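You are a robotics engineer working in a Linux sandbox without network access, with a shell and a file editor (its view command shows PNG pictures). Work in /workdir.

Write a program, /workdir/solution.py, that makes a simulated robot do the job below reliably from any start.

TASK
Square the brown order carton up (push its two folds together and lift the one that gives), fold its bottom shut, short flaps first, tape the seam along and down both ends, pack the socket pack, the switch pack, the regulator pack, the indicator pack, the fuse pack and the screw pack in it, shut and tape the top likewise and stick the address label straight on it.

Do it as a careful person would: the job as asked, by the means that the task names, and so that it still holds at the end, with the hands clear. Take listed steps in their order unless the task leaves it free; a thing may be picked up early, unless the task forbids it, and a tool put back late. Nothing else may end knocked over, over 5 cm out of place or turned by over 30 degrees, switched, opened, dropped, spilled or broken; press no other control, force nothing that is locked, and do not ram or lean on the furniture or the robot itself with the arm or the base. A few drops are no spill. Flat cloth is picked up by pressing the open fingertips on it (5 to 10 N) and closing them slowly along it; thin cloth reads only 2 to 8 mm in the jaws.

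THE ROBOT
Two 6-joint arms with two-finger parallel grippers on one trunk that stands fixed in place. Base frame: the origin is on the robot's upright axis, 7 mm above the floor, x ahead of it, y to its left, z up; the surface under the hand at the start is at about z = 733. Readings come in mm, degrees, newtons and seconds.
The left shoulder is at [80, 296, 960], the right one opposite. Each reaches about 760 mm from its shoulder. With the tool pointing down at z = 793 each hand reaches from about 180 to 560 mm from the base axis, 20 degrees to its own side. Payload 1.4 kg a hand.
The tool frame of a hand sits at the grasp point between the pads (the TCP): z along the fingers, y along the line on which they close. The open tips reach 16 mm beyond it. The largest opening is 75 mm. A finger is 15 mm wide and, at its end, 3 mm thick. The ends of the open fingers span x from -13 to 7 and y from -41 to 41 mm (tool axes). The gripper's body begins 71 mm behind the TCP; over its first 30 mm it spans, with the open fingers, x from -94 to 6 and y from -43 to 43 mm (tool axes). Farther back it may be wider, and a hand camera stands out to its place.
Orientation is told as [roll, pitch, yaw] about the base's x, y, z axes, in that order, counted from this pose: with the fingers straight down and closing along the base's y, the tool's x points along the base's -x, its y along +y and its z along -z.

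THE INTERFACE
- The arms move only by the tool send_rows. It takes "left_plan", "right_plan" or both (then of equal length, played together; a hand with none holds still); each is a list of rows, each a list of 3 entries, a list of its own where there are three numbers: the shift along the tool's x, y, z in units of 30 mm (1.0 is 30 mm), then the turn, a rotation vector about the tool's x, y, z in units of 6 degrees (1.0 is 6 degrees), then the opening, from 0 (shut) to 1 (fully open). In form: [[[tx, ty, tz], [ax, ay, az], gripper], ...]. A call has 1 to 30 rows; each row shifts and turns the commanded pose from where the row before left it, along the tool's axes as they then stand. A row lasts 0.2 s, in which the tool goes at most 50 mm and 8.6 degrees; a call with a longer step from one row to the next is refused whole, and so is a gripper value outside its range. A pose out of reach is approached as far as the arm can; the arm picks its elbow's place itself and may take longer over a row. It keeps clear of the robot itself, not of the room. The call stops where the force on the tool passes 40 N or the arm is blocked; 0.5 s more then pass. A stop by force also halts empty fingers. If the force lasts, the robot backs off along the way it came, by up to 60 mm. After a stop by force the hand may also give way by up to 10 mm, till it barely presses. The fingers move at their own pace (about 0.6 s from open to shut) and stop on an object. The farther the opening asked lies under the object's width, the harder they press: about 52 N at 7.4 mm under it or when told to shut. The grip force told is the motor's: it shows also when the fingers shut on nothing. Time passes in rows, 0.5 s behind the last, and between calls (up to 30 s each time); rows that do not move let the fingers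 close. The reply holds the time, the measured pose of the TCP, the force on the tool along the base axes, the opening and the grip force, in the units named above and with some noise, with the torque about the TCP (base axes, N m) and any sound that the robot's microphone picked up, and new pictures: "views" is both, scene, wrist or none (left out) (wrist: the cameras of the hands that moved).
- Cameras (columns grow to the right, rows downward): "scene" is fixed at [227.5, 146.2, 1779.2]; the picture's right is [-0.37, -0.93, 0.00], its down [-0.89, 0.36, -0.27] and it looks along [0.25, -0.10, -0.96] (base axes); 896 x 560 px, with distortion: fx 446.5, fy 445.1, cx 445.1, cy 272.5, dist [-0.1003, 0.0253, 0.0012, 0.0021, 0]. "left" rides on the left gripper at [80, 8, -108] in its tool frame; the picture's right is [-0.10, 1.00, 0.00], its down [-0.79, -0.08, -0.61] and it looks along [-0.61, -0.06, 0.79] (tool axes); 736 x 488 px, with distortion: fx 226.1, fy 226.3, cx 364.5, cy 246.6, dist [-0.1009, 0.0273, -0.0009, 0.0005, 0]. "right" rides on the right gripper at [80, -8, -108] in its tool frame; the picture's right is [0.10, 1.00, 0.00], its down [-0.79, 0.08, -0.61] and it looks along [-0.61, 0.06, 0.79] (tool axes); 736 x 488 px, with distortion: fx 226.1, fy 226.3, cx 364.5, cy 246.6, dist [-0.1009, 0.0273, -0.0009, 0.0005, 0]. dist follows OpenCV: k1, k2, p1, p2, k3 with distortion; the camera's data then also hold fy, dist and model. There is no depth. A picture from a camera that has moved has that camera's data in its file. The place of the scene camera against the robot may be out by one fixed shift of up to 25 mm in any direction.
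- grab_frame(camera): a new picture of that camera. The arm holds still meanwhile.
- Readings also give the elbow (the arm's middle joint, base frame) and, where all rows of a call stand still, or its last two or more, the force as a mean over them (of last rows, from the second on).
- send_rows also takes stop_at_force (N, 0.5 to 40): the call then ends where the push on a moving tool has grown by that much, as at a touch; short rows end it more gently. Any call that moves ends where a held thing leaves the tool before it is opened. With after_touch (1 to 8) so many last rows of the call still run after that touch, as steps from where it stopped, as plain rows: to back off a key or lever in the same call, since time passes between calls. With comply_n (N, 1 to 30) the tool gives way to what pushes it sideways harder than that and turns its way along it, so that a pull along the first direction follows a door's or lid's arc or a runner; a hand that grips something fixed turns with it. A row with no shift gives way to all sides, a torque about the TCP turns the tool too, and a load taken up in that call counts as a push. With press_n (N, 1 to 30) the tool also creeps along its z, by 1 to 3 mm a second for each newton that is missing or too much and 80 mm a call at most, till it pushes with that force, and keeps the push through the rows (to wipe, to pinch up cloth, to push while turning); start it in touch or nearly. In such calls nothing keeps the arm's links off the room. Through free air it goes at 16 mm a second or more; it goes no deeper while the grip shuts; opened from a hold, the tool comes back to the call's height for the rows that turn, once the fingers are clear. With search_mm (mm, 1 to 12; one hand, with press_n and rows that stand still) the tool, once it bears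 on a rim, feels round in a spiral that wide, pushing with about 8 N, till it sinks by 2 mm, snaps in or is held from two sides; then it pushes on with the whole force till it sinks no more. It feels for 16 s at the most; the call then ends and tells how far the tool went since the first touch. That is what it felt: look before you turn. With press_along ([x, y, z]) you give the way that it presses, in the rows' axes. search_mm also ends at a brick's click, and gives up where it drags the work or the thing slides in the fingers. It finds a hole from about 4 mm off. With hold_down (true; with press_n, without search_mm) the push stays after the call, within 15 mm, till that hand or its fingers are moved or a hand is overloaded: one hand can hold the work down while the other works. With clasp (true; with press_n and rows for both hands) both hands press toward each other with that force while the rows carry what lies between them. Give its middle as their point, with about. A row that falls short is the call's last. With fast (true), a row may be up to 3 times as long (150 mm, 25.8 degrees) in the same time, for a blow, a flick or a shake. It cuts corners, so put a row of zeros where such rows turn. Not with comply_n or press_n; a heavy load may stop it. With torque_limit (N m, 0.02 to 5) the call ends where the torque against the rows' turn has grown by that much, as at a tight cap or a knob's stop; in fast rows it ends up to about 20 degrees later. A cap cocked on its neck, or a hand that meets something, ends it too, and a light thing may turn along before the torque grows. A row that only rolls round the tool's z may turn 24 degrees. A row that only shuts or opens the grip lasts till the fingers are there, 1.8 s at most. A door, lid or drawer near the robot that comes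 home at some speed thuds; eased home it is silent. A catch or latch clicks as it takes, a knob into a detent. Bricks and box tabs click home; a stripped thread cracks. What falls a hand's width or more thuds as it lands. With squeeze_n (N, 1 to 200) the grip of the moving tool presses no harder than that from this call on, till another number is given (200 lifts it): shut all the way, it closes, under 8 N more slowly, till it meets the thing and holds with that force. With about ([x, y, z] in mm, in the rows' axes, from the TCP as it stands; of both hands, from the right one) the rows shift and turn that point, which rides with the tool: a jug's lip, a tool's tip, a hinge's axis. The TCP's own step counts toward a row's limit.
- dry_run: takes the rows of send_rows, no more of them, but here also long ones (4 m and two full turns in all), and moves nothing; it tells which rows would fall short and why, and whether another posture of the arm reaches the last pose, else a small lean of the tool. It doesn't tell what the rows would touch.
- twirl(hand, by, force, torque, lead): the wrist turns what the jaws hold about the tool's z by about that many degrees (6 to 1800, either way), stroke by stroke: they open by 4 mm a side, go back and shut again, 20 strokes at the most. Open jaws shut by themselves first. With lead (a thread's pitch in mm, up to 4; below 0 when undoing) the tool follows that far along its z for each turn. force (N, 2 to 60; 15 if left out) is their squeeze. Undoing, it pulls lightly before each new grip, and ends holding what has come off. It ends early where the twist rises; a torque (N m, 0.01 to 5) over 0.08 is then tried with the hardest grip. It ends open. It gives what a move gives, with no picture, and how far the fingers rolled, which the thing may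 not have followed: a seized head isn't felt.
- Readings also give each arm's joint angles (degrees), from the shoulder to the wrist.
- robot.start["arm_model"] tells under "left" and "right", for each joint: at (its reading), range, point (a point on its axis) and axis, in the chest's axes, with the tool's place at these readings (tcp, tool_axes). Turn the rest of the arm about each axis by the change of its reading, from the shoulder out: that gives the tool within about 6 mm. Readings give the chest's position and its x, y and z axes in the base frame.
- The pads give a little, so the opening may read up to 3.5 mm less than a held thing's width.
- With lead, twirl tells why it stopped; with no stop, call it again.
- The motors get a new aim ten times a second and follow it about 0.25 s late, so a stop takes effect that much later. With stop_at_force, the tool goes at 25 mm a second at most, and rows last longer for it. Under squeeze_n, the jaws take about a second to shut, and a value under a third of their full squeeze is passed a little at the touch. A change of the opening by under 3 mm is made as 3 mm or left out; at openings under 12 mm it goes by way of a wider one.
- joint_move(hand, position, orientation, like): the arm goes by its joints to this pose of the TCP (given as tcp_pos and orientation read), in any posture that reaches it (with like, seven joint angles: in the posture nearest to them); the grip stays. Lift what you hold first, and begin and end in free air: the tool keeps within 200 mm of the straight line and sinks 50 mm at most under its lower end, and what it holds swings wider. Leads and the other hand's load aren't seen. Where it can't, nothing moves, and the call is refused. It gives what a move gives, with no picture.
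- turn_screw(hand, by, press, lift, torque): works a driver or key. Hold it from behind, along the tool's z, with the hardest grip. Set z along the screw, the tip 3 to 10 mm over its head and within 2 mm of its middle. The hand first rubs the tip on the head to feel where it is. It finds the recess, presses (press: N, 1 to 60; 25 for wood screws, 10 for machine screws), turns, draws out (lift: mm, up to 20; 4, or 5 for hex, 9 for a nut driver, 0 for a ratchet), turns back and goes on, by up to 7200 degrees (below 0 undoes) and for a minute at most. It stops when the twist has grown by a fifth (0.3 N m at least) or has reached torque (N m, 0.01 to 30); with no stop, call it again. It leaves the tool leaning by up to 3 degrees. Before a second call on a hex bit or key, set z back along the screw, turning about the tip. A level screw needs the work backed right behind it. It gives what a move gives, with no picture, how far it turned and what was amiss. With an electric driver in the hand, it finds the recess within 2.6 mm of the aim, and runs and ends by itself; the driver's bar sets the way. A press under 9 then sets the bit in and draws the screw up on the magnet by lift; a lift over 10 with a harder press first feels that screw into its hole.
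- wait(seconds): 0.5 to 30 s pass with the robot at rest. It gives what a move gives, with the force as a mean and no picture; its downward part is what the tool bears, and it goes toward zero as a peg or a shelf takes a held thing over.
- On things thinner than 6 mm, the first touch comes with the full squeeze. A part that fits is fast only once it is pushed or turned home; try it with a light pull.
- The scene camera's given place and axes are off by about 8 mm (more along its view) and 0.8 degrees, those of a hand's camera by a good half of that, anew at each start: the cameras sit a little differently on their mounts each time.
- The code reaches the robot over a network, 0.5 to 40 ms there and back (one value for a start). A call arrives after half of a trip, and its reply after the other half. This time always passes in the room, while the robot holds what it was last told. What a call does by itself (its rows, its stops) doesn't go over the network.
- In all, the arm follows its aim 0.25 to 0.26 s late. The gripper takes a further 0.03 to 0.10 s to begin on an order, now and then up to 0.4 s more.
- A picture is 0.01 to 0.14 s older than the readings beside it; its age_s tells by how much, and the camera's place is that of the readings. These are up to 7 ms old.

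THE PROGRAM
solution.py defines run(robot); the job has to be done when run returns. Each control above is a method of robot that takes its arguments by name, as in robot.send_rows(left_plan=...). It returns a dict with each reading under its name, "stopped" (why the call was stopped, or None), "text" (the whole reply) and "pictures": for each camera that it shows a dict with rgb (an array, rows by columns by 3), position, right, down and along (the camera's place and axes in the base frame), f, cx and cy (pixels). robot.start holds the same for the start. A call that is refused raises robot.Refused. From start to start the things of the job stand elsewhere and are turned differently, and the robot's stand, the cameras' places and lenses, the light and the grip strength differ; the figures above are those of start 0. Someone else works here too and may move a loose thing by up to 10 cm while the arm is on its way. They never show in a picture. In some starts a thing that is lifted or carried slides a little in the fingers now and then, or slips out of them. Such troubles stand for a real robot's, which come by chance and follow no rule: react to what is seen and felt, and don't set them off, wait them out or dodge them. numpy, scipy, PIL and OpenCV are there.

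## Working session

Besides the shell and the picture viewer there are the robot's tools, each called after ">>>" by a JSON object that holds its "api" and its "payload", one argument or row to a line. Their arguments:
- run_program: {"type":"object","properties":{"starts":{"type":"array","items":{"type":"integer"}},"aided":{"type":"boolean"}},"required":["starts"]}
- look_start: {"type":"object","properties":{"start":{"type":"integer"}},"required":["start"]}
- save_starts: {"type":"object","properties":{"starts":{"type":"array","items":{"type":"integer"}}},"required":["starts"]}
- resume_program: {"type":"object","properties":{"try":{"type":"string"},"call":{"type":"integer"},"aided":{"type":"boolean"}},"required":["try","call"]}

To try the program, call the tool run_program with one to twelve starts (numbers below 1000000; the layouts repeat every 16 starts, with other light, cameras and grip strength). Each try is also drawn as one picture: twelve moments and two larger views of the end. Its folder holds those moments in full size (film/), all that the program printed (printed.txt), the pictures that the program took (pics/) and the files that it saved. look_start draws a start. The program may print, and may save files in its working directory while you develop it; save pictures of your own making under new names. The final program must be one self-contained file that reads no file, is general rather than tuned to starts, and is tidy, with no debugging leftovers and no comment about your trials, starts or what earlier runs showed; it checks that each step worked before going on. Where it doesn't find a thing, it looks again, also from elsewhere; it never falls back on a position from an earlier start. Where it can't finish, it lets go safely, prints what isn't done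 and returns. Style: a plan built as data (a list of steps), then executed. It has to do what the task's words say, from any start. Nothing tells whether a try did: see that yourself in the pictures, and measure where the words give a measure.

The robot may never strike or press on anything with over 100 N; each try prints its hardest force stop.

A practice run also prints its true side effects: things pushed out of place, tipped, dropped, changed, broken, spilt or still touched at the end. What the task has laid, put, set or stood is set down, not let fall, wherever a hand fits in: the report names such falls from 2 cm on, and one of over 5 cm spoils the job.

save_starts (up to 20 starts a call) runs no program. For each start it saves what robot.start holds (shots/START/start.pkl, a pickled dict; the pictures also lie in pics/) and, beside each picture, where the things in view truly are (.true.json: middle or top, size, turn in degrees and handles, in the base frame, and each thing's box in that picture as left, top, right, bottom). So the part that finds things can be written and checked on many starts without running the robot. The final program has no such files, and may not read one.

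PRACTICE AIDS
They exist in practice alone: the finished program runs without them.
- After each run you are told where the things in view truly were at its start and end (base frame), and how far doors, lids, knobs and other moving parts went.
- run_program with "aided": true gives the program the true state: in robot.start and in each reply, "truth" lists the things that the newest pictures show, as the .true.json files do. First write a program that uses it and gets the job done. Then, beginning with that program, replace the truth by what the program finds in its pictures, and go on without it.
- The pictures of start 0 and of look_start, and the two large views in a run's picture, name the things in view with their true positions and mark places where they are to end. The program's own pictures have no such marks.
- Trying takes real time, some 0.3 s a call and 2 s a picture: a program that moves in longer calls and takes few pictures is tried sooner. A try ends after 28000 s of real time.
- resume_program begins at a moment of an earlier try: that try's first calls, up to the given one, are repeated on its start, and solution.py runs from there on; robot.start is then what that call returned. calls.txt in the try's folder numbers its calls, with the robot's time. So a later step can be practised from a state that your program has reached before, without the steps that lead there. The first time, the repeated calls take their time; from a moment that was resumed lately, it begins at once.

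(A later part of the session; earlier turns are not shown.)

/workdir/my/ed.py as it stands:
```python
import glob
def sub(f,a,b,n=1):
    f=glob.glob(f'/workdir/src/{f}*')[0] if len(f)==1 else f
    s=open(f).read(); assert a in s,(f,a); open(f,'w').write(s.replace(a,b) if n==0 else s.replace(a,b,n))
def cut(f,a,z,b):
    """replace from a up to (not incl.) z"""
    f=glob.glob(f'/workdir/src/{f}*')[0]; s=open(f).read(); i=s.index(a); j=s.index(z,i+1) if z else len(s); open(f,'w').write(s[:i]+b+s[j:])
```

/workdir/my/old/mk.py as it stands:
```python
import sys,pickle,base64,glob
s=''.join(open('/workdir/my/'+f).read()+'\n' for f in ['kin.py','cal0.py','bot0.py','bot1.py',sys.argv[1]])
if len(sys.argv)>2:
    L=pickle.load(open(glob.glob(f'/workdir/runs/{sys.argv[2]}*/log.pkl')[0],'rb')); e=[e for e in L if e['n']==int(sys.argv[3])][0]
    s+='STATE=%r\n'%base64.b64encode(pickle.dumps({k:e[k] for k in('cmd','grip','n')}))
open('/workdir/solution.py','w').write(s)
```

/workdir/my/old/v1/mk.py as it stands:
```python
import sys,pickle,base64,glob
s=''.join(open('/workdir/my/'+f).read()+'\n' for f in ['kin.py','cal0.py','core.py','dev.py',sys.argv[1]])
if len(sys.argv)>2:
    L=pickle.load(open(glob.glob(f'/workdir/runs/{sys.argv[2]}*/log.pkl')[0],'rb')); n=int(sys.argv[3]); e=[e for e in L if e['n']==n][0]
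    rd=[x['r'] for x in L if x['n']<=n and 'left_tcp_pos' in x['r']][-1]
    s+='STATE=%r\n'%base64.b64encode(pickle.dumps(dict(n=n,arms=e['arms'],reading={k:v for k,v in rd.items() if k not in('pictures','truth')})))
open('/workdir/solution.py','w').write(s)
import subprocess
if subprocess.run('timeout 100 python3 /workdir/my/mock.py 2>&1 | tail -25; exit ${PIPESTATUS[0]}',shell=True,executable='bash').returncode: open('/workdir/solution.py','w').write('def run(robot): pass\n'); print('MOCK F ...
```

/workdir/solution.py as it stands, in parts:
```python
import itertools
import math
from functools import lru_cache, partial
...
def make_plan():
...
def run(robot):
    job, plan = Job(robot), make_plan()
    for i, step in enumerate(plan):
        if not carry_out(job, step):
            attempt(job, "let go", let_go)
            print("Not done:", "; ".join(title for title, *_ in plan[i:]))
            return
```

```bash
cd /workdir && sed -n 477,1091p solution.py
```

```text
# ---------------------------------------------------------------- seeing

def colours(shift=0.0, card=.4):
    """Lowest and highest hue, saturation and brightness (the table's is 1), for the packs' shift of hue
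    and the carton's saturation."""
    return {"brown": ((20, .55 * card, .22), (46, card + .25, 9)),
            "green": ((90, .28, .15), (150, 1, 9)),
            "yellow": ((39 + shift / 2, 1.1 * card, .18), (64, 1, 9)),
            "orange": ((11 + shift, 1.22 * card, .16), (32 + shift, 1, 9)),
            "red": ((-24, .38, .15), (11 + shift, 1, 9)),
            "navy": ((185, .11, .1), (245, .7, 1)),
            "pale": ((-40, 0, .15), (320, .55 * card, 9)),
            "scarlet": ((-22, .3, .15), (15, 1, 9)),
            "amber": ((17, card + .1, .15), (42, 1, 9))}


def lookup(image, pixels):
    pixels = pixels.astype(np.float32)
    return cv2.remap(image, pixels[..., 0], pixels[..., 1], cv2.INTER_LINEAR) / np.float32(255)


def patch(across, along, z=0):
    """Points a millimetre apart that fill a level rectangle of these half sides; a row for each step along."""
    return np.stack(np.meshgrid(np.arange(-across, across + 1), np.arange(-along, along + 1), z), -1)[:, :, 0]


def hue_image(rgb):
    hsv = cv2.cvtColor(rgb.astype(np.float32), cv2.COLOR_RGB2HSV)
    hsv[..., 0] = (hsv[..., 0] + 40) % 360 - 40
    return hsv


def own_hand(width):
    """Solids, in the tool's axes, that cover the gripper as its own camera sees it."""
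    parts = [block(-98, 10, -56, 56, -110, -62), block(-80, -6, -40, 40, -260, -110)]
    for side in (1, -1):
        inner = width / 2 - 2
        parts.append(np.array([block(-90, 10, inner, inner + 46, -70, 0)[0],
                               block(-9, 10, inner, inner + 9, 0, 19)[1]]) * (1, side, 1))
    return parts


class View:
    """A hand camera's picture, free of distortion, whose place follows the arm's trim."""

    def __init__(self, picture, arm, other):
        self.arm, self.q = arm, arm.q
        p, R = arm.told
        self.seat = (R.T @ (picture["position"] - p),
                     R.T @ np.array([picture[axis] for axis in ("right", "down", "along")]).T)
        self.focus, self.middle = vec(picture["f"], picture.get("fy", picture["f"])), vec(picture["cx"], picture["cy"])
        lens = np.vstack([np.column_stack([np.diag(self.focus), self.middle]), EZ])
        raw = cv2.undistort(picture["rgb"], lens, vec(*picture.get("dist", np.zeros(5))))
        self.rgb = cv2.GaussianBlur(raw, (0, 0), .6)
        self.free = self.unblocked(raw.any(-1), other)

    def pose(self):
        p, R = self.arm.place(self.q)
        return p + R @ (self.seat[0] + self.arm.trim[15:18]), R @ from_rotvec(self.arm.trim[18:]) @ self.seat[1]

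    def rays(self, pixels):
        """Unit rays in the camera's axes."""
        rays = np.concatenate([(pixels - self.middle) / self.focus, np.ones((*pixels.shape[:-1], 1))], -1)
        return rays / np.linalg.norm(rays, axis=-1, keepdims=True)

    def project(self, points):
        eye, axes = self.pose()
        local = (points - eye) @ axes
        return local[..., :2] / np.maximum(local[..., 2:], .1) * self.focus + self.middle

    def unblocked(self, filled, other):
        """The part of the picture that neither hand nor arm hides."""
        height, width = filled.shape
        rays = self.rays(np.stack(np.meshgrid(np.arange(1.5, width, 4), np.arange(1.5, height, 4)), -1))
        hidden = np.zeros(rays.shape[:2], bool)
        for solid in own_hand(self.arm.width):
            hidden |= pierced(faces(solid), self.seat[0] + self.arm.trim[15:18], rays @ self.seat[1].T)
        eye, axes = self.pose()
        own, others = (arm.balls(arm.posture(arm.q))[:ARM_BALLS] for arm in (self.arm, other))
        for *centre, radius in (*others, *own[WRIST_BALL:]):
            local = (centre - eye) @ axes
            hidden |= rays @ local > math.sqrt(max(0, local @ local - (radius + 10) ** 2))
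        shown = cv2.resize((~hidden).astype(np.uint8), (width, height)) & filled
        return 255 * cv2.erode(shown, np.ones((5, 5)))

    def tint(self):
        """The colour cast, from the many grey pixels."""
        pixels = self.rgb[::4, ::4].reshape(-1, 3)
        logs = np.log(pixels[(pixels.max(1) < 245) & (pixels.min(1) > 25)])
        return np.exp(np.median(logs - logs.mean(1, keepdims=True), 0))

    def balance(self, grey, limits):
        self.grey = grey
        hsv = hue_image(self.rgb / 255 / grey)
        self.mask = {colour: cv2.inRange(hsv, *span) & self.free for colour, span in limits.items()}
        self.mask["white"] = (np.clip(160 * (hsv[..., 2] * (1 - hsv[..., 1]) - .3), 0, 255)).astype(np.uint8) & self.free


class Thing:
    """Something made of coloured prisms. On the table, x is its place, its turn and whatever else shapes it;
    in a hand, x is how far it has slid and turned between the jaws."""

    def __init__(self, name, world, build, x=NOTHING, weight=(0, NOTHING), bulk=()):
        self.name, self.world, self.build, self.x = name, world, build, np.array(x, float)
        self.weight, self.bulk = weight, np.array(bulk, float)
        self.holder = self.grasp = self.source = None

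    def seat(self, x=None):
        """The tool's pose in the thing's own axes."""
        x = self.x if x is None else x
        return Way(self.grasp.p + self.grasp.R @ (x[0], 0, x[1]), self.grasp.R @ rot(EY, x[2]))

    def pose(self, x=None):
        if self.holder is None:
            return self.world.pose(self.x if x is None else x)
        (p, R), seat = self.holder.place(self.holder.q), self.seat(x)
        return p - R @ seat.R.T @ seat.p, R @ seat.R.T

    def parts(self, x=None):
        x = self.x if x is None else x
        origin, axes = self.pose(x)
        return [(colour, origin + solid @ axes.T) for colour, solid in self.build(*x[3:])]

    def corners(self, x=None):
        return np.vstack([solid.reshape(-1, 3) for _, solid in self.parts(x)])


def outline(solid, eye):
    """The pairs of corners that bound a prism as seen from the eye, each pair in the same sense."""
    normals, offsets = faces(solid)
    front, n = normals @ eye > offsets, solid.shape[1]
    rays = solid.reshape(-1, 3) - eye
    return [(a, b) if cross(rays[a], rays[b]) @ rays.mean(0) < 0 else (b, a) for i in range(n)
            for a, b, other in ((i, (i + 1) % n, n), (n + i, n + (i + 1) % n, n + 1), (i, n + i, (i - 1) % n))
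            if front[i] != front[other]]


def edges(view, thing, things, radius):
    """Where the thing's outline truly runs: the two corners of each edge and a ray that touches it.
    Also gives the number of outline points that were in sight."""
    eye, found, first, tried = view.pose()[0], [np.zeros((0, 5))], 0, 0
    parts = thing.parts()
    hiding = [faces(solid) for other in things if other is not thing for _, solid in other.parts()]
    for colour, solid in parts:
        corners, start = solid.reshape(-1, 3), first
        first += len(corners)
        spots = [(i, j, t) for i, j in outline(solid, eye) for length in [norm(corners[i] - corners[j])] if length > 8
                 for t in np.linspace(0, 1, int(length / (5 + length / 30)) + 2)[1:-1]]
        if not colour or not spots:
            continue
        i, j, t = map(np.array, zip(*spots))
        along = corners[j] - corners[i]
        points = corners[i] + t[:, None] * along
        outward = np.cross(along, points - eye)
        outward *= (np.sign(((points - corners.mean(0)) * outward).sum(1)) / np.linalg.norm(outward, axis=1))[:, None]
        pixels = view.project(points)
        keep = lookup(view.free, pixels[None])[0] > .5
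        if not keep.any():
            continue
        for planes in hiding + [faces(other) for shade, other in parts if shade and other is not solid]:
            keep &= ~pierced(planes, eye, points + 2 * outward - eye)
        tried += keep.sum()
        normals = (view.project(points + along * 1e-3) - pixels)[:, ::-1] * (1, -1)
        normals *= (np.sign(((view.project(points + outward) - pixels) * normals).sum(1))
                    / (np.linalg.norm(normals, axis=1) + 1e-12))[:, None]
        scale = np.clip(np.linalg.norm(points - eye, axis=1, keepdims=True) / 226, .25, 1)
        good, true = crossings(view, colour, pixels, normals, round(radius / scale.mean()))
        found.append(np.column_stack([start + i, start + j, scale * view.rays(true)])[keep & good])
    found = np.vstack(found)
    return (found[:, 0].astype(int), found[:, 1].astype(int), found[:, 2:]), tried


def crossings(view, colour, pixels, normals, radius):
    """Along each normal: whether the colour gives way to something grey, and exactly where."""
    steps = np.arange(-radius - 4, radius + 4.1, .5)
    lines = pixels[:, None] + steps[:, None] * normals[:, None]
    total = np.cumsum(lookup(view.mask[colour], lines), 1)
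    drop = (2 * total[:, 8:-8] - total[:, 2:-14] - total[:, 14:-2]) / 6 * (1 - .004 * abs(steps[8:-8]))
    near = np.take_along_axis(lines, (drop.argmax(1)[:, None] + np.arange(1, 16))[..., None], 1)
    shades = lookup(view.rgb, near) / view.grey
    inside, outside = shades[:, :3].mean(1), shades[:, -3:].mean(1) + 1e-6
    good = (drop.max(1) > (.08 if colour == "white" else .7)) & (lookup(view.free, near).min(1) > .5)
    telling = inside - outside
    telling -= .95 * outside * ((telling * outside).sum(1) / (outside ** 2).sum(1))[:, None]
    share = np.einsum("nkc,nc->nk", shades[:, 2:-2] - outside[:, None], telling)
    share = np.clip(share / (((inside - outside) * telling).sum(1)[:, None] + 1e-9), 0, 1)
    return good & (outside.min(1) > .68 * outside.max(1)), near[:, 2] + normals * (share.sum(1)[:, None] / 2 - .25)


def misses(pose, corners, match):
    """How far the matched rays pass outside their edges: in pixels or, from close by, in millimetres."""
    (eye, axes), (i, j, rays) = pose, match
    normals = np.cross(corners[i] - eye, corners[j] - eye)
    return 226 * (normals * (rays @ axes.T)).sum(1) / np.linalg.norm(normals, axis=1)


def refine(thing, views, things, radii=(8, 4, 3), spread=vec(15, 15, 10)):
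    """Fits the thing to its outlines; gives the share of the outline that agrees."""
    start = thing.x.copy()
    for radius in radii:
        found = [(view.pose(), *edges(view, thing, things, radius)) for view in views]

        def residuals(x):
            corners = thing.corners(x)
            return np.concatenate([misses(pose, corners, match) for pose, match, _ in found])

        thing.x, r = solve(residuals, thing.x, spread, max(.8, radius / 5), centre=start)
    return float(np.exp(-r * r / 3).sum() / (15 + sum(tried for *_, tried in found)))


def cover(thing, views, colour, steps):
    """Shifts, turns and folds a large thing until it covers the most of its colour and the least else."""
    worth = [cv2.resize(2 * view.mask[colour].astype(np.float32) - view.free, None, fx=.25, fy=.25,
                        interpolation=cv2.INTER_AREA) / 255 for view in views]
    start = thing.x.copy()

    def score(x):
        solids, total = np.array([solid.reshape(-1, 3) for _, solid in thing.parts(x)]), 0
        for view, chart in zip(views, worth):
            shadow = np.zeros(chart.shape, np.uint8)
            for pixels in np.clip(4 * view.project(solids) - 6, -1e4, 1e4).astype(np.int32):
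                cv2.fillConvexPoly(shadow, cv2.convexHull(pixels), 1, shift=4)
            total += chart[shadow > 0].sum()
        return total - 15 * (abs(x - start) / steps).sum()

    best = score(start)
    for scale in (1, 1, 1, 1, 1, .5, .5, .5, .25, .25, .12):
        for step in scale * np.vstack([sign * np.diag(steps)[steps > 1] for sign in (1, -1)]):
            value = score(thing.x + step)
            if value > best:
                best, thing.x = value, thing.x + step
    return best


CELL = 4
GRID = np.stack(np.meshgrid(np.arange(40, 960, CELL), np.arange(-840, 960, CELL), 0, indexing="ij"), -1)[:, :, 0]


def paint(chart, points, value, origin=GRID[0, 0]):
    """Fills the hull of some points on a chart of the table."""
    cells = (points.reshape(-1, 3) - origin)[:, 1::-1] / CELL
    cv2.fillConvexPoly(chart, cv2.convexHull((16 * cells).astype(np.int32)), value, shift=4)


def gaps(shapes):
    """A function that tells how far points lie from the nearest of these shapes, seen from above."""
    chart = np.ones(GRID.shape[:2], np.uint8)
    for shape in shapes:
        paint(chart, shape, 0)
    chart = CELL * cv2.distanceTransform(chart, cv2.DIST_L2, 5)

    def gap(points):
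        cells = np.clip(np.rint((points - GRID[0, 0])[..., :2] / CELL).astype(int), 0, np.array(chart.shape) - 1)
        return chart[cells[..., 0], cells[..., 1]]

    return gap


def overhead(views, colour, z):
    """For each cell of a level plane, the share of the views that show the colour there."""
    seen, count, points = 0, .02, (GRID + z * EZ).astype(np.float32)
    for view in views:
        pixels, sight = view.project(points), view.pose()[0] - points
        weight = np.maximum(sight[..., 2], 0) ** 2 / np.einsum("ijk,ijk->ij", sight, sight)
        seen, count = seen + weight * lookup(view.mask[colour], pixels), count + weight * lookup(view.free, pixels)
    return (seen / count).astype(np.float32)


def search(thing, views, layers, yaws, allowed, count=3):
    """The places and turns at which the thing best matches the views, seen at a height for each colour."""
    charts = {colour: overhead(views, colour, z) for colour, z in layers.items()}
    charts = {colour: np.maximum(chart, np.percentile(chart, 70)) for colour, chart in charts.items()}
    parts, scores = thing.build(*thing.x[3:]), []
    half = int(max(np.linalg.norm(solid[..., :2], axis=-1).max() for _, solid in parts) / CELL) + 5
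    for yaw in yaws:
        score = 0
        for colour, chart in charts.items():
            inside, whole = np.zeros((2, 2 * half + 1, 2 * half + 1), np.uint8)
            for shade, solid in parts:
                for image, value in ((whole, 1), (inside, int(shade == colour))):
                    paint(image, solid @ rot(EZ, yaw).T, value, -half * CELL)
            around = cv2.dilate(whole, cv2.getStructuringElement(cv2.MORPH_ELLIPSE, (7, 7))) - inside
            score = score + cv2.filter2D(chart, -1, inside / inside.sum() - around / around.sum())
        scores.append(score * allowed)
    best, turn, places = np.max(scores, 0), np.argmax(scores, 0), []
    for _ in range(count):
        cell = np.unravel_index(best.argmax(), best.shape)
        places.append((float(best[cell]), vec(*GRID[cell][:2], yaws[turn[cell]])))
        best[np.linalg.norm(GRID - GRID[cell], axis=-1) < 30] = 0
    return [place for score, place in places if score >= .6 * places[0][0]]


def landmark(views, colour):
    """A small patch of one colour that many views agree on: its place, and each view's ray to it."""
    blobs = []
    for view in views:
        count, labels, stats, middles = cv2.connectedComponentsWithStats(view.mask[colour])
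< truncated lines 298-329 >
...""A pack's shapes: lying on its broad face, and standing on either narrow one."""
    colour, (x, y, z) = PACKS[name]
    return [partial(pack_shape, colour, size) for size in ((x, y, z), (z, y, x), (z, x, y))]


def size_of(pack):
    return pack.build.args[1]


def lying_carton(opening):
    """The carton on its front wall, top flaps towards x; its end walls stand at the opening angle."""
    c, s = cs(opening)
    inner = [vec(110, BOARD), vec(-110, BOARD), vec(-110 - 150 * c, BOARD + 150 * s), vec(110 - 150 * c, BOARD + 150 * s)]
    walls = []
    for a, b, half in zip(inner, inner[1:] + inner[:1], (128.5, 125, 128.5, 125)):
        out = BOARD * unit(vec(a[1] - b[1], b[0] - a[0]))
        walls.append(("brown", prism([a, b, b + out, a + out], -half, half)[..., [2, 0, 1]]))
    return walls


def standing_carton(rim, opening, *folds):
    """The carton with four flaps up, folded by these angles: the left, right, far and near one."""
    parts = [block(-WIDE, WIDE, -LONG, LONG, 0, BOARD)] if rim == UPRIGHT_RIM else []
    for side, fold in zip((90, -90, 0, 180), folds):
        out, half, height = (LONG, WIDE, rim) if side % 180 else (WIDE, LONG, rim + BOARD)
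        flap = block(-BOARD / 2, BOARD / 2, BOARD - half, half - BOARD, 0, FLAP) @ rot(EY, -fold).T
        parts += [solid @ rot(EZ, side).T for solid in (block(out - BOARD, out, -half, half, 0, height),
                                                        flap + (out - BOARD / 2, 0, height))]
    return [("brown", solid - solid[..., :1] * cs(opening)[0] * EY) for solid in parts]


def tipped_carton(opening):
    """The carton on its back wall, its shut bottom towards x."""
    solid = block(-100, 85, -LONG, LONG, 0, 2 * WIDE)
    return [("brown", solid + (solid[..., 2:] - WIDE) * cs(opening)[0] * EY)]


# The carton's shape, and what shapes it at first, after each quarter turn away from the robot.
STANCES = [(lying_carton, (90,)), (partial(standing_carton, UPTURNED_RIM), (90, 0, 0, 0, 0)),
           (tipped_carton, (90,)), (partial(standing_carton, UPRIGHT_RIM), (90, 0, 0, 0, 0))]
LYING, UPTURNED, TIPPED, UPRIGHT = range(4)
GUN_BULK = [(-45, 0, 30, 16), (-10, 0, 30, 16), (103, 0, 30, 28), (153, 0, 30, 28), (103, 50, 30, 28),
            (153, 50, 30, 28), (195, -15, 27, 25), (233, -33, 15, 14), (233, -33, 45, 14)]


def gun_shape():
    """The tape gun on its side, from the middle of its handle: head, roll, hub and handle."""
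    return [(None, prism([(50, -30), (247, -45), (247, -19), (150, 50)], 0, 54)),
            ("amber", prism(disc(128.5, 25, 53), 5.5, 54.5)), ("scarlet", prism(disc(128.5, 25, 33), 54, 55)),
            ("scarlet", block(-59.5, 67, -10, 10, 15, 44.5))]


def feeder_shape():
    """The feeder, from the middle of its label, whose free end lies towards -x."""
    return [(None, block(-33, 85, -60, 60, 0, 75)), ("white", block(-57, 57, -38, 38, 75.4, 75.5))]


def board_shape():
    """The board with the instructions, from the middle of its foot."""
    return [("white", block(0, 2, -211, 211, 6, 307) @ rot(EY, 30).T)]


class World:
    """Where the things are, as far as the hands' cameras have shown."""

    def __init__(self, arms):
        self.arms, self.level, self.grey, self.limits = arms, 741.0, {}, colours()
        self.carton, self.stance = Thing("carton", self, lying_carton, (0, 0, 0, 2)), LYING
        self.gun = Thing("tape gun", self, gun_shape, weight=(4.5, vec(115, 15, 26)), bulk=GUN_BULK)
        self.feeder = Thing("label feeder", self, feeder_shape)
        self.board = Thing("board", self, board_shape)
        self.packs = [Thing(name, self, pack_builds(name)[0], weight=(.8, z / 2 * EZ),
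                            bulk=[(i * (x / 2 - 11), j * (y / 2 - 11), 14, 14) for i in (-1, 1) for j in (-1, 1)])
                      for name, (_, (x, y, z)) in PACKS.items()]
        self.things = [self.carton, self.gun, self.feeder, *self.packs]
        self.corner, self.loose, self.stances = NOTHING, (), ()

    def pose(self, x):
        return vec(x[0], x[1], self.level), rot(EZ, x[2])

    def tabletop(self, *bounds):
        """A block in the axes of the table, counted from its near left corner."""
        origin, axes = self.pose(self.corner)
        return origin + block(*bounds) @ axes.T

    def brinks(self):
        return [self.tabletop(-500, 0, -1800, 200), self.tabletop(-500, 900, -20, 400)]

    def solids(self, *without):
        standing = [thing for thing in (*self.things, self.board) if thing not in without and thing.holder is None]
        return [self.tabletop(-600, 900, -TABLE - 300, -TABLE, 0, 900),
                *(solid for thing in standing for _, solid in thing.parts())]

    def learn_colours(self, views):
        spots = GRID[65:165:2, 80:330:2] + self.level * EZ
        for hand, arm in self.arms.items():
            own = [view for view in views if view.arm is arm]
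            tint = np.median([view.tint() for view in own], 0)
            shades = np.vstack([lookup(view.rgb, pixels)[lookup(view.free, pixels) > .9]
                                for view in own for pixels in [view.project(spots)]]) / tint
            self.grey[hand] = tint * np.median(shades.max(1)[shades.min(1) > .75 * shades.max(1)])
        self.balance(views)
        green, brown = (np.median(hue_image(np.vstack([view.rgb[view.mask[colour] > 0][::9] / view.grey
                                                       for view in views])[None])[0], 0) for colour in ("green", "brown"))
        self.limits = colours(float(np.clip(green[0] - 119, -9, 9)), float(brown[1]))
        self.balance(views)

    def balance(self, views):
        for view in views:
            view.balance(self.grey[view.arm.hand], self.limits)
        return views

    def adjust(self, residuals, x, spread, noise, rounds):
        """Fits both arms' trims together with some further unknowns."""
        left, right = self.arms.values()

        def whole(y):
            left.trim, right.trim = y[:21].copy(), y[21:42].copy()
            return residuals(y[42:])

        y, _ = solve(whole, np.concatenate([left.trim, right.trim, x]), np.concatenate([TRIM_SPREAD, TRIM_SPREAD, spread]),
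                     noise, rounds, np.concatenate([TRIM, TRIM, x]))
        return y[42:]

    def trim_roughly(self, views):
        marks = [landmark(views, colour) for colour in ("green", "yellow", "red", "orange")]

        def residuals(x):
            poses = {view: view.pose() for view in views}
            return 226 * np.concatenate([unit((point - poses[view][0]) @ poses[view][1]) - ray
                                         for point, (_, sights) in zip(x.reshape(-1, 3), marks) for view, ray in sights])

        x = np.concatenate([point for point, _ in marks])
        for noise in (15, 4):
            x = self.adjust(residuals, x, np.tile((60, 60, 8), len(marks)), noise, 3)

    def trim_finely(self, views, things, radii):
        for radius in radii:
            matches = [(view, k, match) for view in views for k, thing in enumerate(things)
                       for match, _ in [edges(view, thing, self.things, radius)] if len(match[0])]

            def residuals(x):
                self.level, halos = x[-1], x[3::4]
                for thing, values in zip(things, x[:-1].reshape(-1, 4)):
                    thing.x[:3] = values[:3]
                poses, corners = {view: view.pose() for view in views}, [thing.corners() for thing in things]
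                return np.concatenate([misses(poses[view], corners[k], match) - halos[k]
                                       for view, k, match in matches])

            x = vec(*np.ravel([(*thing.x[:3], 0) for thing in things]), self.level)
            self.adjust(residuals, x, vec(*(20, 20, 10, .2) * len(things), 20), max(.8, radius / 5), 2)

    def spot(self, thing, views, known, exact=True):
        """Searches the whole table for a thing, away from those known; gives how well it fits."""
        allowed = np.ones(GRID.shape[:2], np.uint8)
        for other in known:
            for _, solid in other.parts() if other is not thing else ():
                paint(allowed, solid, 0)
        paint(allowed, np.vstack([self.board.corners(), self.board.corners() + 400 * EX]), 0)
        layers = {colour: self.level + solid[..., 2].max() for colour, solid in thing.build(*thing.x[3:]) if colour}
        yaws = range(-180, 180, 6) if thing is self.gun else range(-90, 90, 6)
        places, fits = search(thing, views, layers, yaws, cv2.erode(allowed, np.ones((7, 7)))), []
        thing.x[:3] = places[0]
        if not exact:
            return None
        for place in places:
            for turn in (0, 90) if thing in self.packs else (0,):
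                thing.x[:3] = place + turn * EZ
                fits.append((refine(thing, views, known), list(thing.x)))
        fit, thing.x[:] = max(fits)
        return fit

    def seek(self, thing, views):
        """The same, on each of the faces that the thing may lie on."""
        fits, builds = [], pack_builds(thing.name) if thing in self.packs and len(views) > 2 else [thing.build]
        for k, build in enumerate(builds):
            thing.build = build
            fits.append((self.spot(thing, views, self.things) - .04 * bool(k), k, list(thing.x)))
        fit, k, thing.x[:] = max(fits)
        thing.build = builds[k]
        return fit

    def find_board(self, views):
        """Fits the board, beginning where its brown drawings show."""
        def fit(x, y):
            self.board.x = vec(x - 55, y, 0)
            return refine(self.board, views, [], (24, 24, 20, 16, 12, 6, 3), vec(90, 90, 10)), self.board.x

        chart = cv2.blur(overhead(views, "brown", self.level + 90), (95, 45)) * (GRID[..., 0] > 620)
        places = [GRID.reshape(-1, 3)[chart.argmax(), :2], *itertools.product((770, 670, 870), range(-300, 401, 100))]
        self.board.x = first_good(itertools.starmap(fit, places), .6)[1]

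    def find_corner(self, views):
        """The table's near edge and its ends: the lines along which the picture changes most."""
        chart = np.log(overhead(views, "white", self.level) + .2)
        middles = np.array([thing.corners().mean(0) for thing in self.things])

        def contrast(point, inward, span):
            if ((middles - point) @ inward).min() < 15:
                return -np.inf
            line = point + np.arange(*span, 12)[:, None] * cross(EZ, inward)
            inner, outer = lookup(chart, np.array([np.maximum(line, (140, -999, 0)) + side * inward - GRID[0, 0]
                                                   for side in (4, -4)])[..., 1::-1] / CELL) * 255
            return np.clip(inner - outer, -.1, .15).sum()

        _, near, yaw = max((contrast(near * EX, heading(yaw), (-450, 650)), near, yaw)
                           for near in range(150, 460, 3) for yaw in np.arange(-22, 22, .5))
        along = heading(yaw + 90)
        ends = [near * EX + ((middles - near * EX) @ along).min() * along - spare * along for spare in range(190, 320, 3)]
        right = max(ends, key=lambda end: contrast(end, along, (-650, -20))
                    + sum(abs(contrast(end + TABLE * along, -along, (x, x + 200))) for x in (20, 220, 420)))
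        self.corner = right + TABLE * along + yaw * EZ

    def turn_carton_right(self, views):
        """Of the flat carton's two like turns, takes the one that has its flaps' slits in the right place."""
        origin, axes = self.carton.pose()
        other = vec(*(origin - 150 * axes[:, 1])[:2], wrap(self.carton.x[2] + 180), 2)

        def slits(x):
            origin, axes = self.carton.pose(x)
            points = origin + np.array([[(t, u, 11) for u in range(-56, -23)] for t in (-110, -90, -70, 70, 90, 110)]) @ axes.T
            lines = [line for view in views for pixels in [view.project(points)]
                     for line in lookup(view.rgb, pixels)[..., 0][lookup(view.free, pixels).min(1) > .5]]
            return np.mean([line.min() / (np.median(line) + 1e-6) for line in lines])

        self.carton.x = min(self.carton.x, other, key=slits)

    def survey(self, views):
        self.learn_colours(views)
        self.trim_roughly(views)
        self.find_board(views)
        for i, thing in enumerate(self.things):
            self.spot(thing, views, self.things[:i], False)
        self.turn_carton_right(views)
        self.trim_finely(views, self.things, (14, 8, 5))
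        self.turn_carton_right(views)
        self.find_board(views)
        fits = {thing: self.seek(thing, views) for thing in self.things[1:]}
        self.trim_finely(views, [self.carton, *(thing for thing in fits if fits[thing] > .25)], (4, 3))
        self.find_corner(views)

    def find_carton(self, views, anywhere):
        """Fits the carton's place, turn and squareness, and the folds of its loose flaps."""
        carton = self.carton
        stiff = self.stance == UPRIGHT or self.stance == UPTURNED and carton.x[4] > 60
        steps = vec(25, 25, 12, 20 if self.stance == LYING else .9 if stiff else 4,
                    *(30 if i in self.loose else .01 for i in range(4, 8)))[:len(carton.x)]
        if anywhere:
            cover(carton, views, "brown", steps)
        fit = refine(carton, views, self.things, spread=vec(15, 15, 10, *steps[3:] / 5))
        if stiff:
            carton.x[3] = np.clip(carton.x[3], 87, 93)
        return fit

    def stand(self, stance, x):
        """Puts the carton in a stance; what x does not tell of its shape is as usual for that stance."""
        self.stance, (self.carton.build, shape) = stance, STANCES[stance]
        self.carton.x = vec(*x, *shape[len(x) - 3:])

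    def tell_stance(self, views):
        """After a turn that may have failed, keeps the stance that fits best; the tipped carton shows less outline."""
        place, fits = self.carton.x[:3], []
        for stance, shape in self.stances:
            self.stand(stance, (*place, *shape))
            fits.append((self.find_carton(views, True) + .1 * (stance == TIPPED), stance, shape))
        _, stance, shape = max(fits)
        self.stand(stance, (*place, *shape))

    def find(self, thing, views, anywhere=True):
        """Looks for a thing where it was and then everywhere; tells whether it was found."""
        before = thing.x.copy(), thing.build
        if thing is self.carton:
            fit = self.find_carton(views, anywhere)
        else:
            fit = refine(thing, views, self.things, (12, 6, 3))
            if anywhere and (fit < .6 or thing in self.packs and len(views) > 2):
                near = thing.x.copy(), thing.build
                anew = self.seek(thing, views) - .1 * (norm((thing.x - near[0])[:2]) > 30)
                if anew < fit:
                    thing.x, thing.build = near
                fit = max(fit, anew)
        found = fit >= .3 and (anywhere or abs(thing.x - before[0])[:3].max() < 12)
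        if not found:
            thing.x, thing.build = before
        return found
```

```bash
cd /workdir && python3 - <<'E'
import sys; sys.path.insert(0,'my')
from ed import *
sub('a','import itertools\n','''"""Erects an order carton, tapes its bottom, packs it, tapes its top and labels it.

The hand cameras find the things and the arms' own errors. make_plan() lists the steps; run() carries them out
and repeats one that did not work. Lengths are in millimetres, angles in degrees and forces in newtons.
"""
import itertools
''')
E
cat my/mk.py; python3 my/mk.py final && python3 -m py_compile solution.py && grep -n "DEV\|print(\|open(\|truth\|VERBOSE\|trace(" solution.py; (python3 -m pyflakes solution.py 2>&1 | head); rm -rf my/old/src113; cp -r src my/old/src113; cp solution.py my/old/final113.py
```

```text
"""mk.py [last=N] [tries=N] [from=run_start:step,...] [extra=file] [mock=layouts] | final"""
import sys,pickle,base64,glob,subprocess
A=dict(a.split('=') if '=' in a else (a,1) for a in sys.argv[1:])
s=''.join(open(f).read() for f in sorted(glob.glob('/workdir/src/*.py')))
if 'final' in A:
    s=''.join(l for l in s.splitlines(True) if not l.rstrip().endswith('#DEV')); compile(s,'s','exec'); open('/workdir/solution.py','w').write(s); sys.exit()
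s+=open('/workdir/my/dev.py').read()+'LAST=%s\n'%A.get('last',99)
if 'tries' in A: s+='TRIES=%s\n'%A['tries']
if 'first' in A: s+='FIRST=%s\n'%A['first']
if 'extra' in A: s+=open('/workdir/my/'+A['extra']).read()
for k in A['from'].split(',') if 'from' in A else []:
    r,i=k.split(':'); st=[x for x in pickle.load(open(f'/workdir/runs/{r}/log.pkl','rb'))['states'] if x['next']==int(i)][0]
    s+='STATES.append(%r)\n'%base64.b64encode(pickle.dumps(st)); print('resume',r,'call',st['n'])
compile(s,'s','exec'); open('/workdir/solution.py','w').write(s)
if 'mock' in A: subprocess.run('OMP_NUM_THREADS=1 timeout 500 python3 /workdir/my/mock.py '+A['mock'].replace(',',' '),shell=True)
2279:        print(f"{title}: {trouble}")
2301:            print("Not done:", "; ".join(title for title, *_ in plan[i:]))
python3.13: No module named pyflakes
```

>>> {"api": "run_program", "payload": {
  "starts": [187,188,189,190,191,192,193,194,195,196,197,198]
}}

```text
start 187: the program ran to its end; ended at 1546 s after 647 calls; force stops 0; side effects: none; picture: runs/113_start187/film.png
truly, at the start (base frame, mm): brown order carton middle [533.0, 242.0, 749.0], turned -89.0 degrees; socket pack middle [505.0, 566.0, 769.0], turned -94.0 degrees; brown order carton inside top [486.0, 242.0, 826.0], turned -89.0 degrees; switch pack middle [381.0, 609.0, 769.0], turned 8.0 degrees; regulator pack middle [670.0, 584.0, 768.0], turned 17.0 degrees; indicator pack middle [366.0, 398.0, 761.0], turned -156.0 degrees; fuse pack middle [399.0, 498.0, 763.0], turned 171.0 degrees; screw pack middle [717.0, 488.0, 762.0], turned -83.0 degrees; address label middle [726.0, -303.0, 823.0], turned -110.0 degrees; brown order carton back bottom flap middle [443.0, 91.0,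 758.0], turned to 0.0 degrees (shut 90.0, open 0.0); brown order carton right bottom flap middle [447.0, 56.0, 752.0], turned to -0.0 degrees (shut 90.0, open 0.0); brown order carton back wall middle [534.0, 92.0, 758.0], turned to 178.0 degrees (shut 90.0, open 0.0); brown order carton front bottom flap middle [442.0, 241.0, 749.0], turned to 0.0 degrees (shut 90.0, open 0.0); brown order carton left bottom flap middle [445.0, 277.0, 756.0], turned to 0.0 degrees (shut 90.0, open 0.0); brown order carton back top flap middle [626.0, 93.0, 758.0], turned to 0.0 degrees (shut 90.0, open 0.0); brown order carton left wall middle [533.0, 277.0, 756.0], turned to 2.0 degrees (shut 90.0, open 0.0)
truly, at the end (base frame, mm): brown order carton middle [535.0, 83.0, 802.0], turned -92.0 degrees; regulator pack middle [433.0, 89.0, 774.0], turned 178.0 degrees; address label middle [483.0, 83.0, 857.0], turned -1.0 degrees; brown order carton left top flap middle [461.0, 155.0, 851.0], turned to 91.0 degrees (shut 90.0, open 0.0); brown order carton left wall middle [461.0, 194.0, 802.0], turned to 87.7 degrees (shut 90.0, open 0.0); brown order carton back top flap middle [419.0, 80.0, 855.0], turned to 90.3 degrees (shut 90.0, open 0.0); brown order carton front top flap middle [496.0, 84.0, 855.0], turned to 90.3 degrees (shut 90.0, open 0.0); brown order carton back wall middle [381.0, 81.0, 802.0], turned to 92.3 degrees (shut 90.0, open 0.0); brown order carton right top flap middle [454.0, 8.0, 849.0], turned to 93.3 degrees (shut 90.0, open 0.0); brown order carton right wall middle [455.0, -30.0, 802.0], turned to 87.7 degrees (shut 90.0, open 0.0); label feeder middle [750.0, -312.0, 785.0], turned -110.0 degrees; red tape gun middle [618.0, -110.0, 776.0], turned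 20.0 degrees
truly, parts that move: brown order carton back bottom flap turns from 90 (shut) to 0 (open) degrees: 0 at the start, 0 to 90.4 on the way, 90 at the end; brown order carton right bottom flap turns from 90 (shut) to 0 (open) degrees: -0 at the start, -0 to 151.9 on the way, 89.7 at the end; brown order carton back wall turns from 90 (shut) to 0 (open) degrees: 178 at the start, 45 to 178 on the way, 92.3 at the end; brown order carton front bottom flap turns from 90 (shut) to 0 (open) degrees: 0 at the start, 0 to 90.4 on the way, 90 at the end; brown order carton left bottom flap turns from 90 (shut) to 0 (open) degrees: 0 at the start, 0 to 150.9 on the way, 89.7 at the end; brown order carton back top flap turns from 90 (shut) to 0 (open) degrees: 0 at the start, 0 to 90.4 on the way, 90.3 at the end; brown order carton left wall turns from 90 (shut) to 0 (open) degrees: 2 at the start, 2 to 135 on the way, 87.7 at the end; brown order carton left top flap turns from 90 (shut) to 0 (open) degrees: 0 at the start, -1.1 to 150.2 on the way, 91 at the end
bring the packs within reach: stopped in row 11 (left hand): the held thing left the tool; the commanded pose is now the measured one
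bring the packs within reach: stopped in row 5 (left hand): the held thing left the tool; the commanded pose is now the measured one
bring the packs within reach: the screw pack lies elsewhere now

start 188: the program ran to its end; ended at 1385 s after 569 calls; force stops 0; side effects: none; picture: runs/113_start188/film.png
truly, at the start (base frame, mm): brown order carton middle [356.0, 48.0, 746.0], turned -82.0 degrees; socket pack middle [352.0, 236.0, 766.0], turned 82.0 degrees; brown order carton inside top [310.0, 41.0, 823.0], turned -82.0 degrees; switch pack middle [345.0, 477.0, 766.0], turned -52.0 degrees; regulator pack middle [481.0, 269.0, 765.0], turned -144.0 degrees; indicator pack middle [505.0, 407.0, 758.0], turned 131.0 degrees; fuse pack middle [632.0, 131.0, 760.0], turned -121.0 degrees; screw pack middle [595.0, 282.0, 759.0], turned 53.0 degrees; address label middle [628.0, -435.0, 819.0], turned -87.0 degrees; brown order carton back bottom flap middle [286.0, -113.0, 755.0], turned to 0.0 degrees (shut 90.0, open 0.0); brown order carton front bottom flap middle [266.0, 35.0, 746.0], turned to 0.0 degrees (shut 90.0, open 0.0); brown order carton back wall middle [377.0, -101.0, 755.0], turned to 178.0 degrees (shut 90.0, open 0.0); brown order carton left bottom flap middle [265.0, 71.0, 753.0], turned to 0.0 degrees (shut 90.0, open 0.0); brown order carton left wall middle [352.0, 83.0, 753.0], turned to 2.0 degrees (shut 90.0, open 0.0); brown order carton back top flap middle [467.0, -88.0, 755.0], turned to 0.0 degrees (shut 90.0, open 0.0); brown order carton front top flap middle [447.0, 60.0, 746.0], turned to 0.0 degrees (shut 90.0, open 0.0)
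truly, at the end (base frame, mm): brown order carton middle [483.0, 1.0, 799.0], turned -96.0 degrees; address label middle [432.0, 11.0, 854.0], turned -5.0 degrees; red tape gun middle [491.0, -254.0, 773.0], turned -5.0 degrees; brown order carton left top flap middle [416.0, 79.0, 848.0], turned to 91.0 degrees (shut 90.0, open 0.0); brown order carton left wall middle [418.0, 118.0, 799.0], turned to 87.4 degrees (shut 90.0, open 0.0); brown order carton right top flap middle [397.0, -67.0, 846.0], turned to 93.3 degrees (shut 90.0, open 0.0); brown order carton right wall middle [395.0, -105.0, 799.0], turned to 87.4 degrees (shut 90.0, open 0.0); label feeder middle [653.0, -433.0, 782.0], turned -87.0 degrees; brown order carton back top flap middle [368.0, 7.0, 852.0], turned to 90.3 degrees (shut 90.0, open 0.0); brown order carton front top flap middle [445.0, 5.0, 852.0], turned to 90.3 degrees (shut 90.0, open 0.0); brown order carton back wall middle [330.0, 11.0, 799.0], turned to 92.6 degrees (shut 90.0, open 0.0)
truly, parts that move: brown order carton back bottom flap turns from 90 (shut) to 0 (open) degrees: 0 at the start, 0 to 90.4 on the way, 90 at the end; brown order carton front bottom flap turns from 90 (shut) to 0 (open) degrees: 0 at the start, 0 to 90.4 on the way, 90 at the end; brown order carton back wall turns from 90 (shut) to 0 (open) degrees: 178 at the start, 45 to 178 on the way, 92.6 at the end; brown order carton left bottom flap turns from 90 (shut) to 0 (open) degrees: 0 at the start, 0 to 153.8 on the way, 89.7 at the end; brown order carton left wall turns from 90 (shut) to 0 (open) degrees: 2 at the start, 2 to 135 on the way, 87.4 at the end; brown order carton back top flap turns from 90 (shut) to 0 (open) degrees: 0 at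 the start, 0 to 90.4 on the way, 90.3 at the end; brown order carton front top flap turns from 90 (shut) to 0 (open) degrees: 0 at the start, 0 to 90.4 on the way, 90.3 at the end; brown order carton left top flap turns from 90 (shut) to 0 (open) degrees: 0 at the start, -1.1 to 150.3 on the way, 91 at the end

start 189: the program ran to its end; ended at 1347 s after 563 calls; force stops 0; side effects: none; picture: runs/113_start189/film.png
truly, at the start (base frame, mm): brown order carton middle [488.0, 120.0, 746.0], turned -68.0 degrees; socket pack middle [436.0, 344.0, 766.0], turned -138.0 degrees; brown order carton inside top [445.0, 102.0, 823.0], turned -68.0 degrees; switch pack middle [364.0, 438.0, 766.0], turned -46.0 degrees; regulator pack middle [443.0, 534.0, 765.0], turned 169.0 degrees; indicator pack middle [466.0, 441.0, 758.0], turned -59.0 degrees; fuse pack middle [709.0, 97.0, 760.0], turned 106.0 degrees; screw pack middle [559.0, 454.0, 759.0], turned 176.0 degrees; address label middle [536.0, -347.0, 819.0], turned -81.0 degrees; brown order carton front bottom flap middle [404.0, 86.0, 746.0], turned to 0.0 degrees (shut 90.0, open 0.0); brown order carton left bottom flap middle [394.0, 120.0, 752.0], turned to 0.0 degrees (shut 90.0, open 0.0); brown order carton left wall middle [475.0, 152.0, 752.0], turned to 2.0 degrees (shut 90.0, open 0.0); brown order carton back bottom flap middle [459.0, -53.0, 755.0], turned to 0.0 degrees (shut 90.0, open 0.0); brown order carton left top flap middle [557.0, 185.0, 752.0], turned to 0.0 degrees (shut 90.0, open 0.0); brown order carton back wall middle [544.0, -20.0, 755.0], turned to 178.0 degrees (shut 90.0, open 0.0); brown order carton front top flap middle [573.0, 154.0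, 746.0], turned to 0.0 degrees (shut 90.0, open 0.0)
truly, at the end (base frame, mm): brown order carton middle [506.0, 18.0, 799.0], turned -92.0 degrees; address label middle [462.0, 20.0, 854.0], turned -2.0 degrees; label feeder middle [562.0, -343.0, 782.0], turned -81.0 degrees; brown order carton left top flap middle [434.0, 91.0, 848.0], turned to 90.1 degrees (shut 90.0, open 0.0); brown order carton left wall middle [434.0, 130.0, 799.0], turned to 87.4 degrees (shut 90.0, open 0.0); brown order carton right top flap middle [425.0, -56.0, 848.0], turned to 90.6 degrees (shut 90.0, open 0.0); brown order carton right wall middle [425.0, -94.0, 799.0], turned to 87.4 degrees (shut 90.0, open 0.0); red tape gun middle [559.0, -182.0, 773.0], turned 3.0 degrees; brown order carton back top flap middle [391.0, 16.0, 852.0], turned to 90.2 degrees (shut 90.0, open 0.0); brown order carton front top flap middle [468.0, 19.0, 852.0], turned to 90.2 degrees (shut 90.0, open 0.0); brown order carton back wall middle [353.0, 18.0, 799.0], turned to 92.6 degrees (shut 90.0, open 0.0)
truly, parts that move: brown order carton front bottom flap turns from 90 (shut) to 0 (open) degrees: 0 at the start, 0 to 90.3 on the way, 90 at the end; brown order carton left bottom flap turns from 90 (shut) to 0 (open) degrees: 0 at the start, 0 to 148.9 on the way, 89.7 at the end; brown order carton left wall turns from 90 (shut) to 0 (open) degrees: 2 at the start, 2 to 135 on the way, 87.4 at the end; brown order carton back bottom flap turns from 90 (shut) to 0 (open) degrees: 0 at the start, 0 to 90.4 on the way, 90 at the end; brown order carton left top flap turns from 90 (shut) to 0 (open) degrees: 0 at the start, -1.5 to 149 on the way, 90.1 at the end; brown order carton back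 wall turns from 90 (shut) to 0 (open) degrees: 178 at the start, 45 to 178 on the way, 92.6 at the end; brown order carton front top flap turns from 90 (shut) to 0 (open) degrees: 0 at the start, -0.3 to 90.3 on the way, 90.2 at the end; brown order carton right bottom flap turns from 90 (shut) to 0 (open) degrees: -0 at the start, -0 to 151.2 on the way, 89.7 at the end
pack the fuse pack: stopped in row 8 (left hand): the held thing left the tool; the commanded pose is now the measured one

start 190: the program ran to its end; ended at 1431 s after 591 calls; force stops 0; side effects: none; picture: runs/113_start190/film.png
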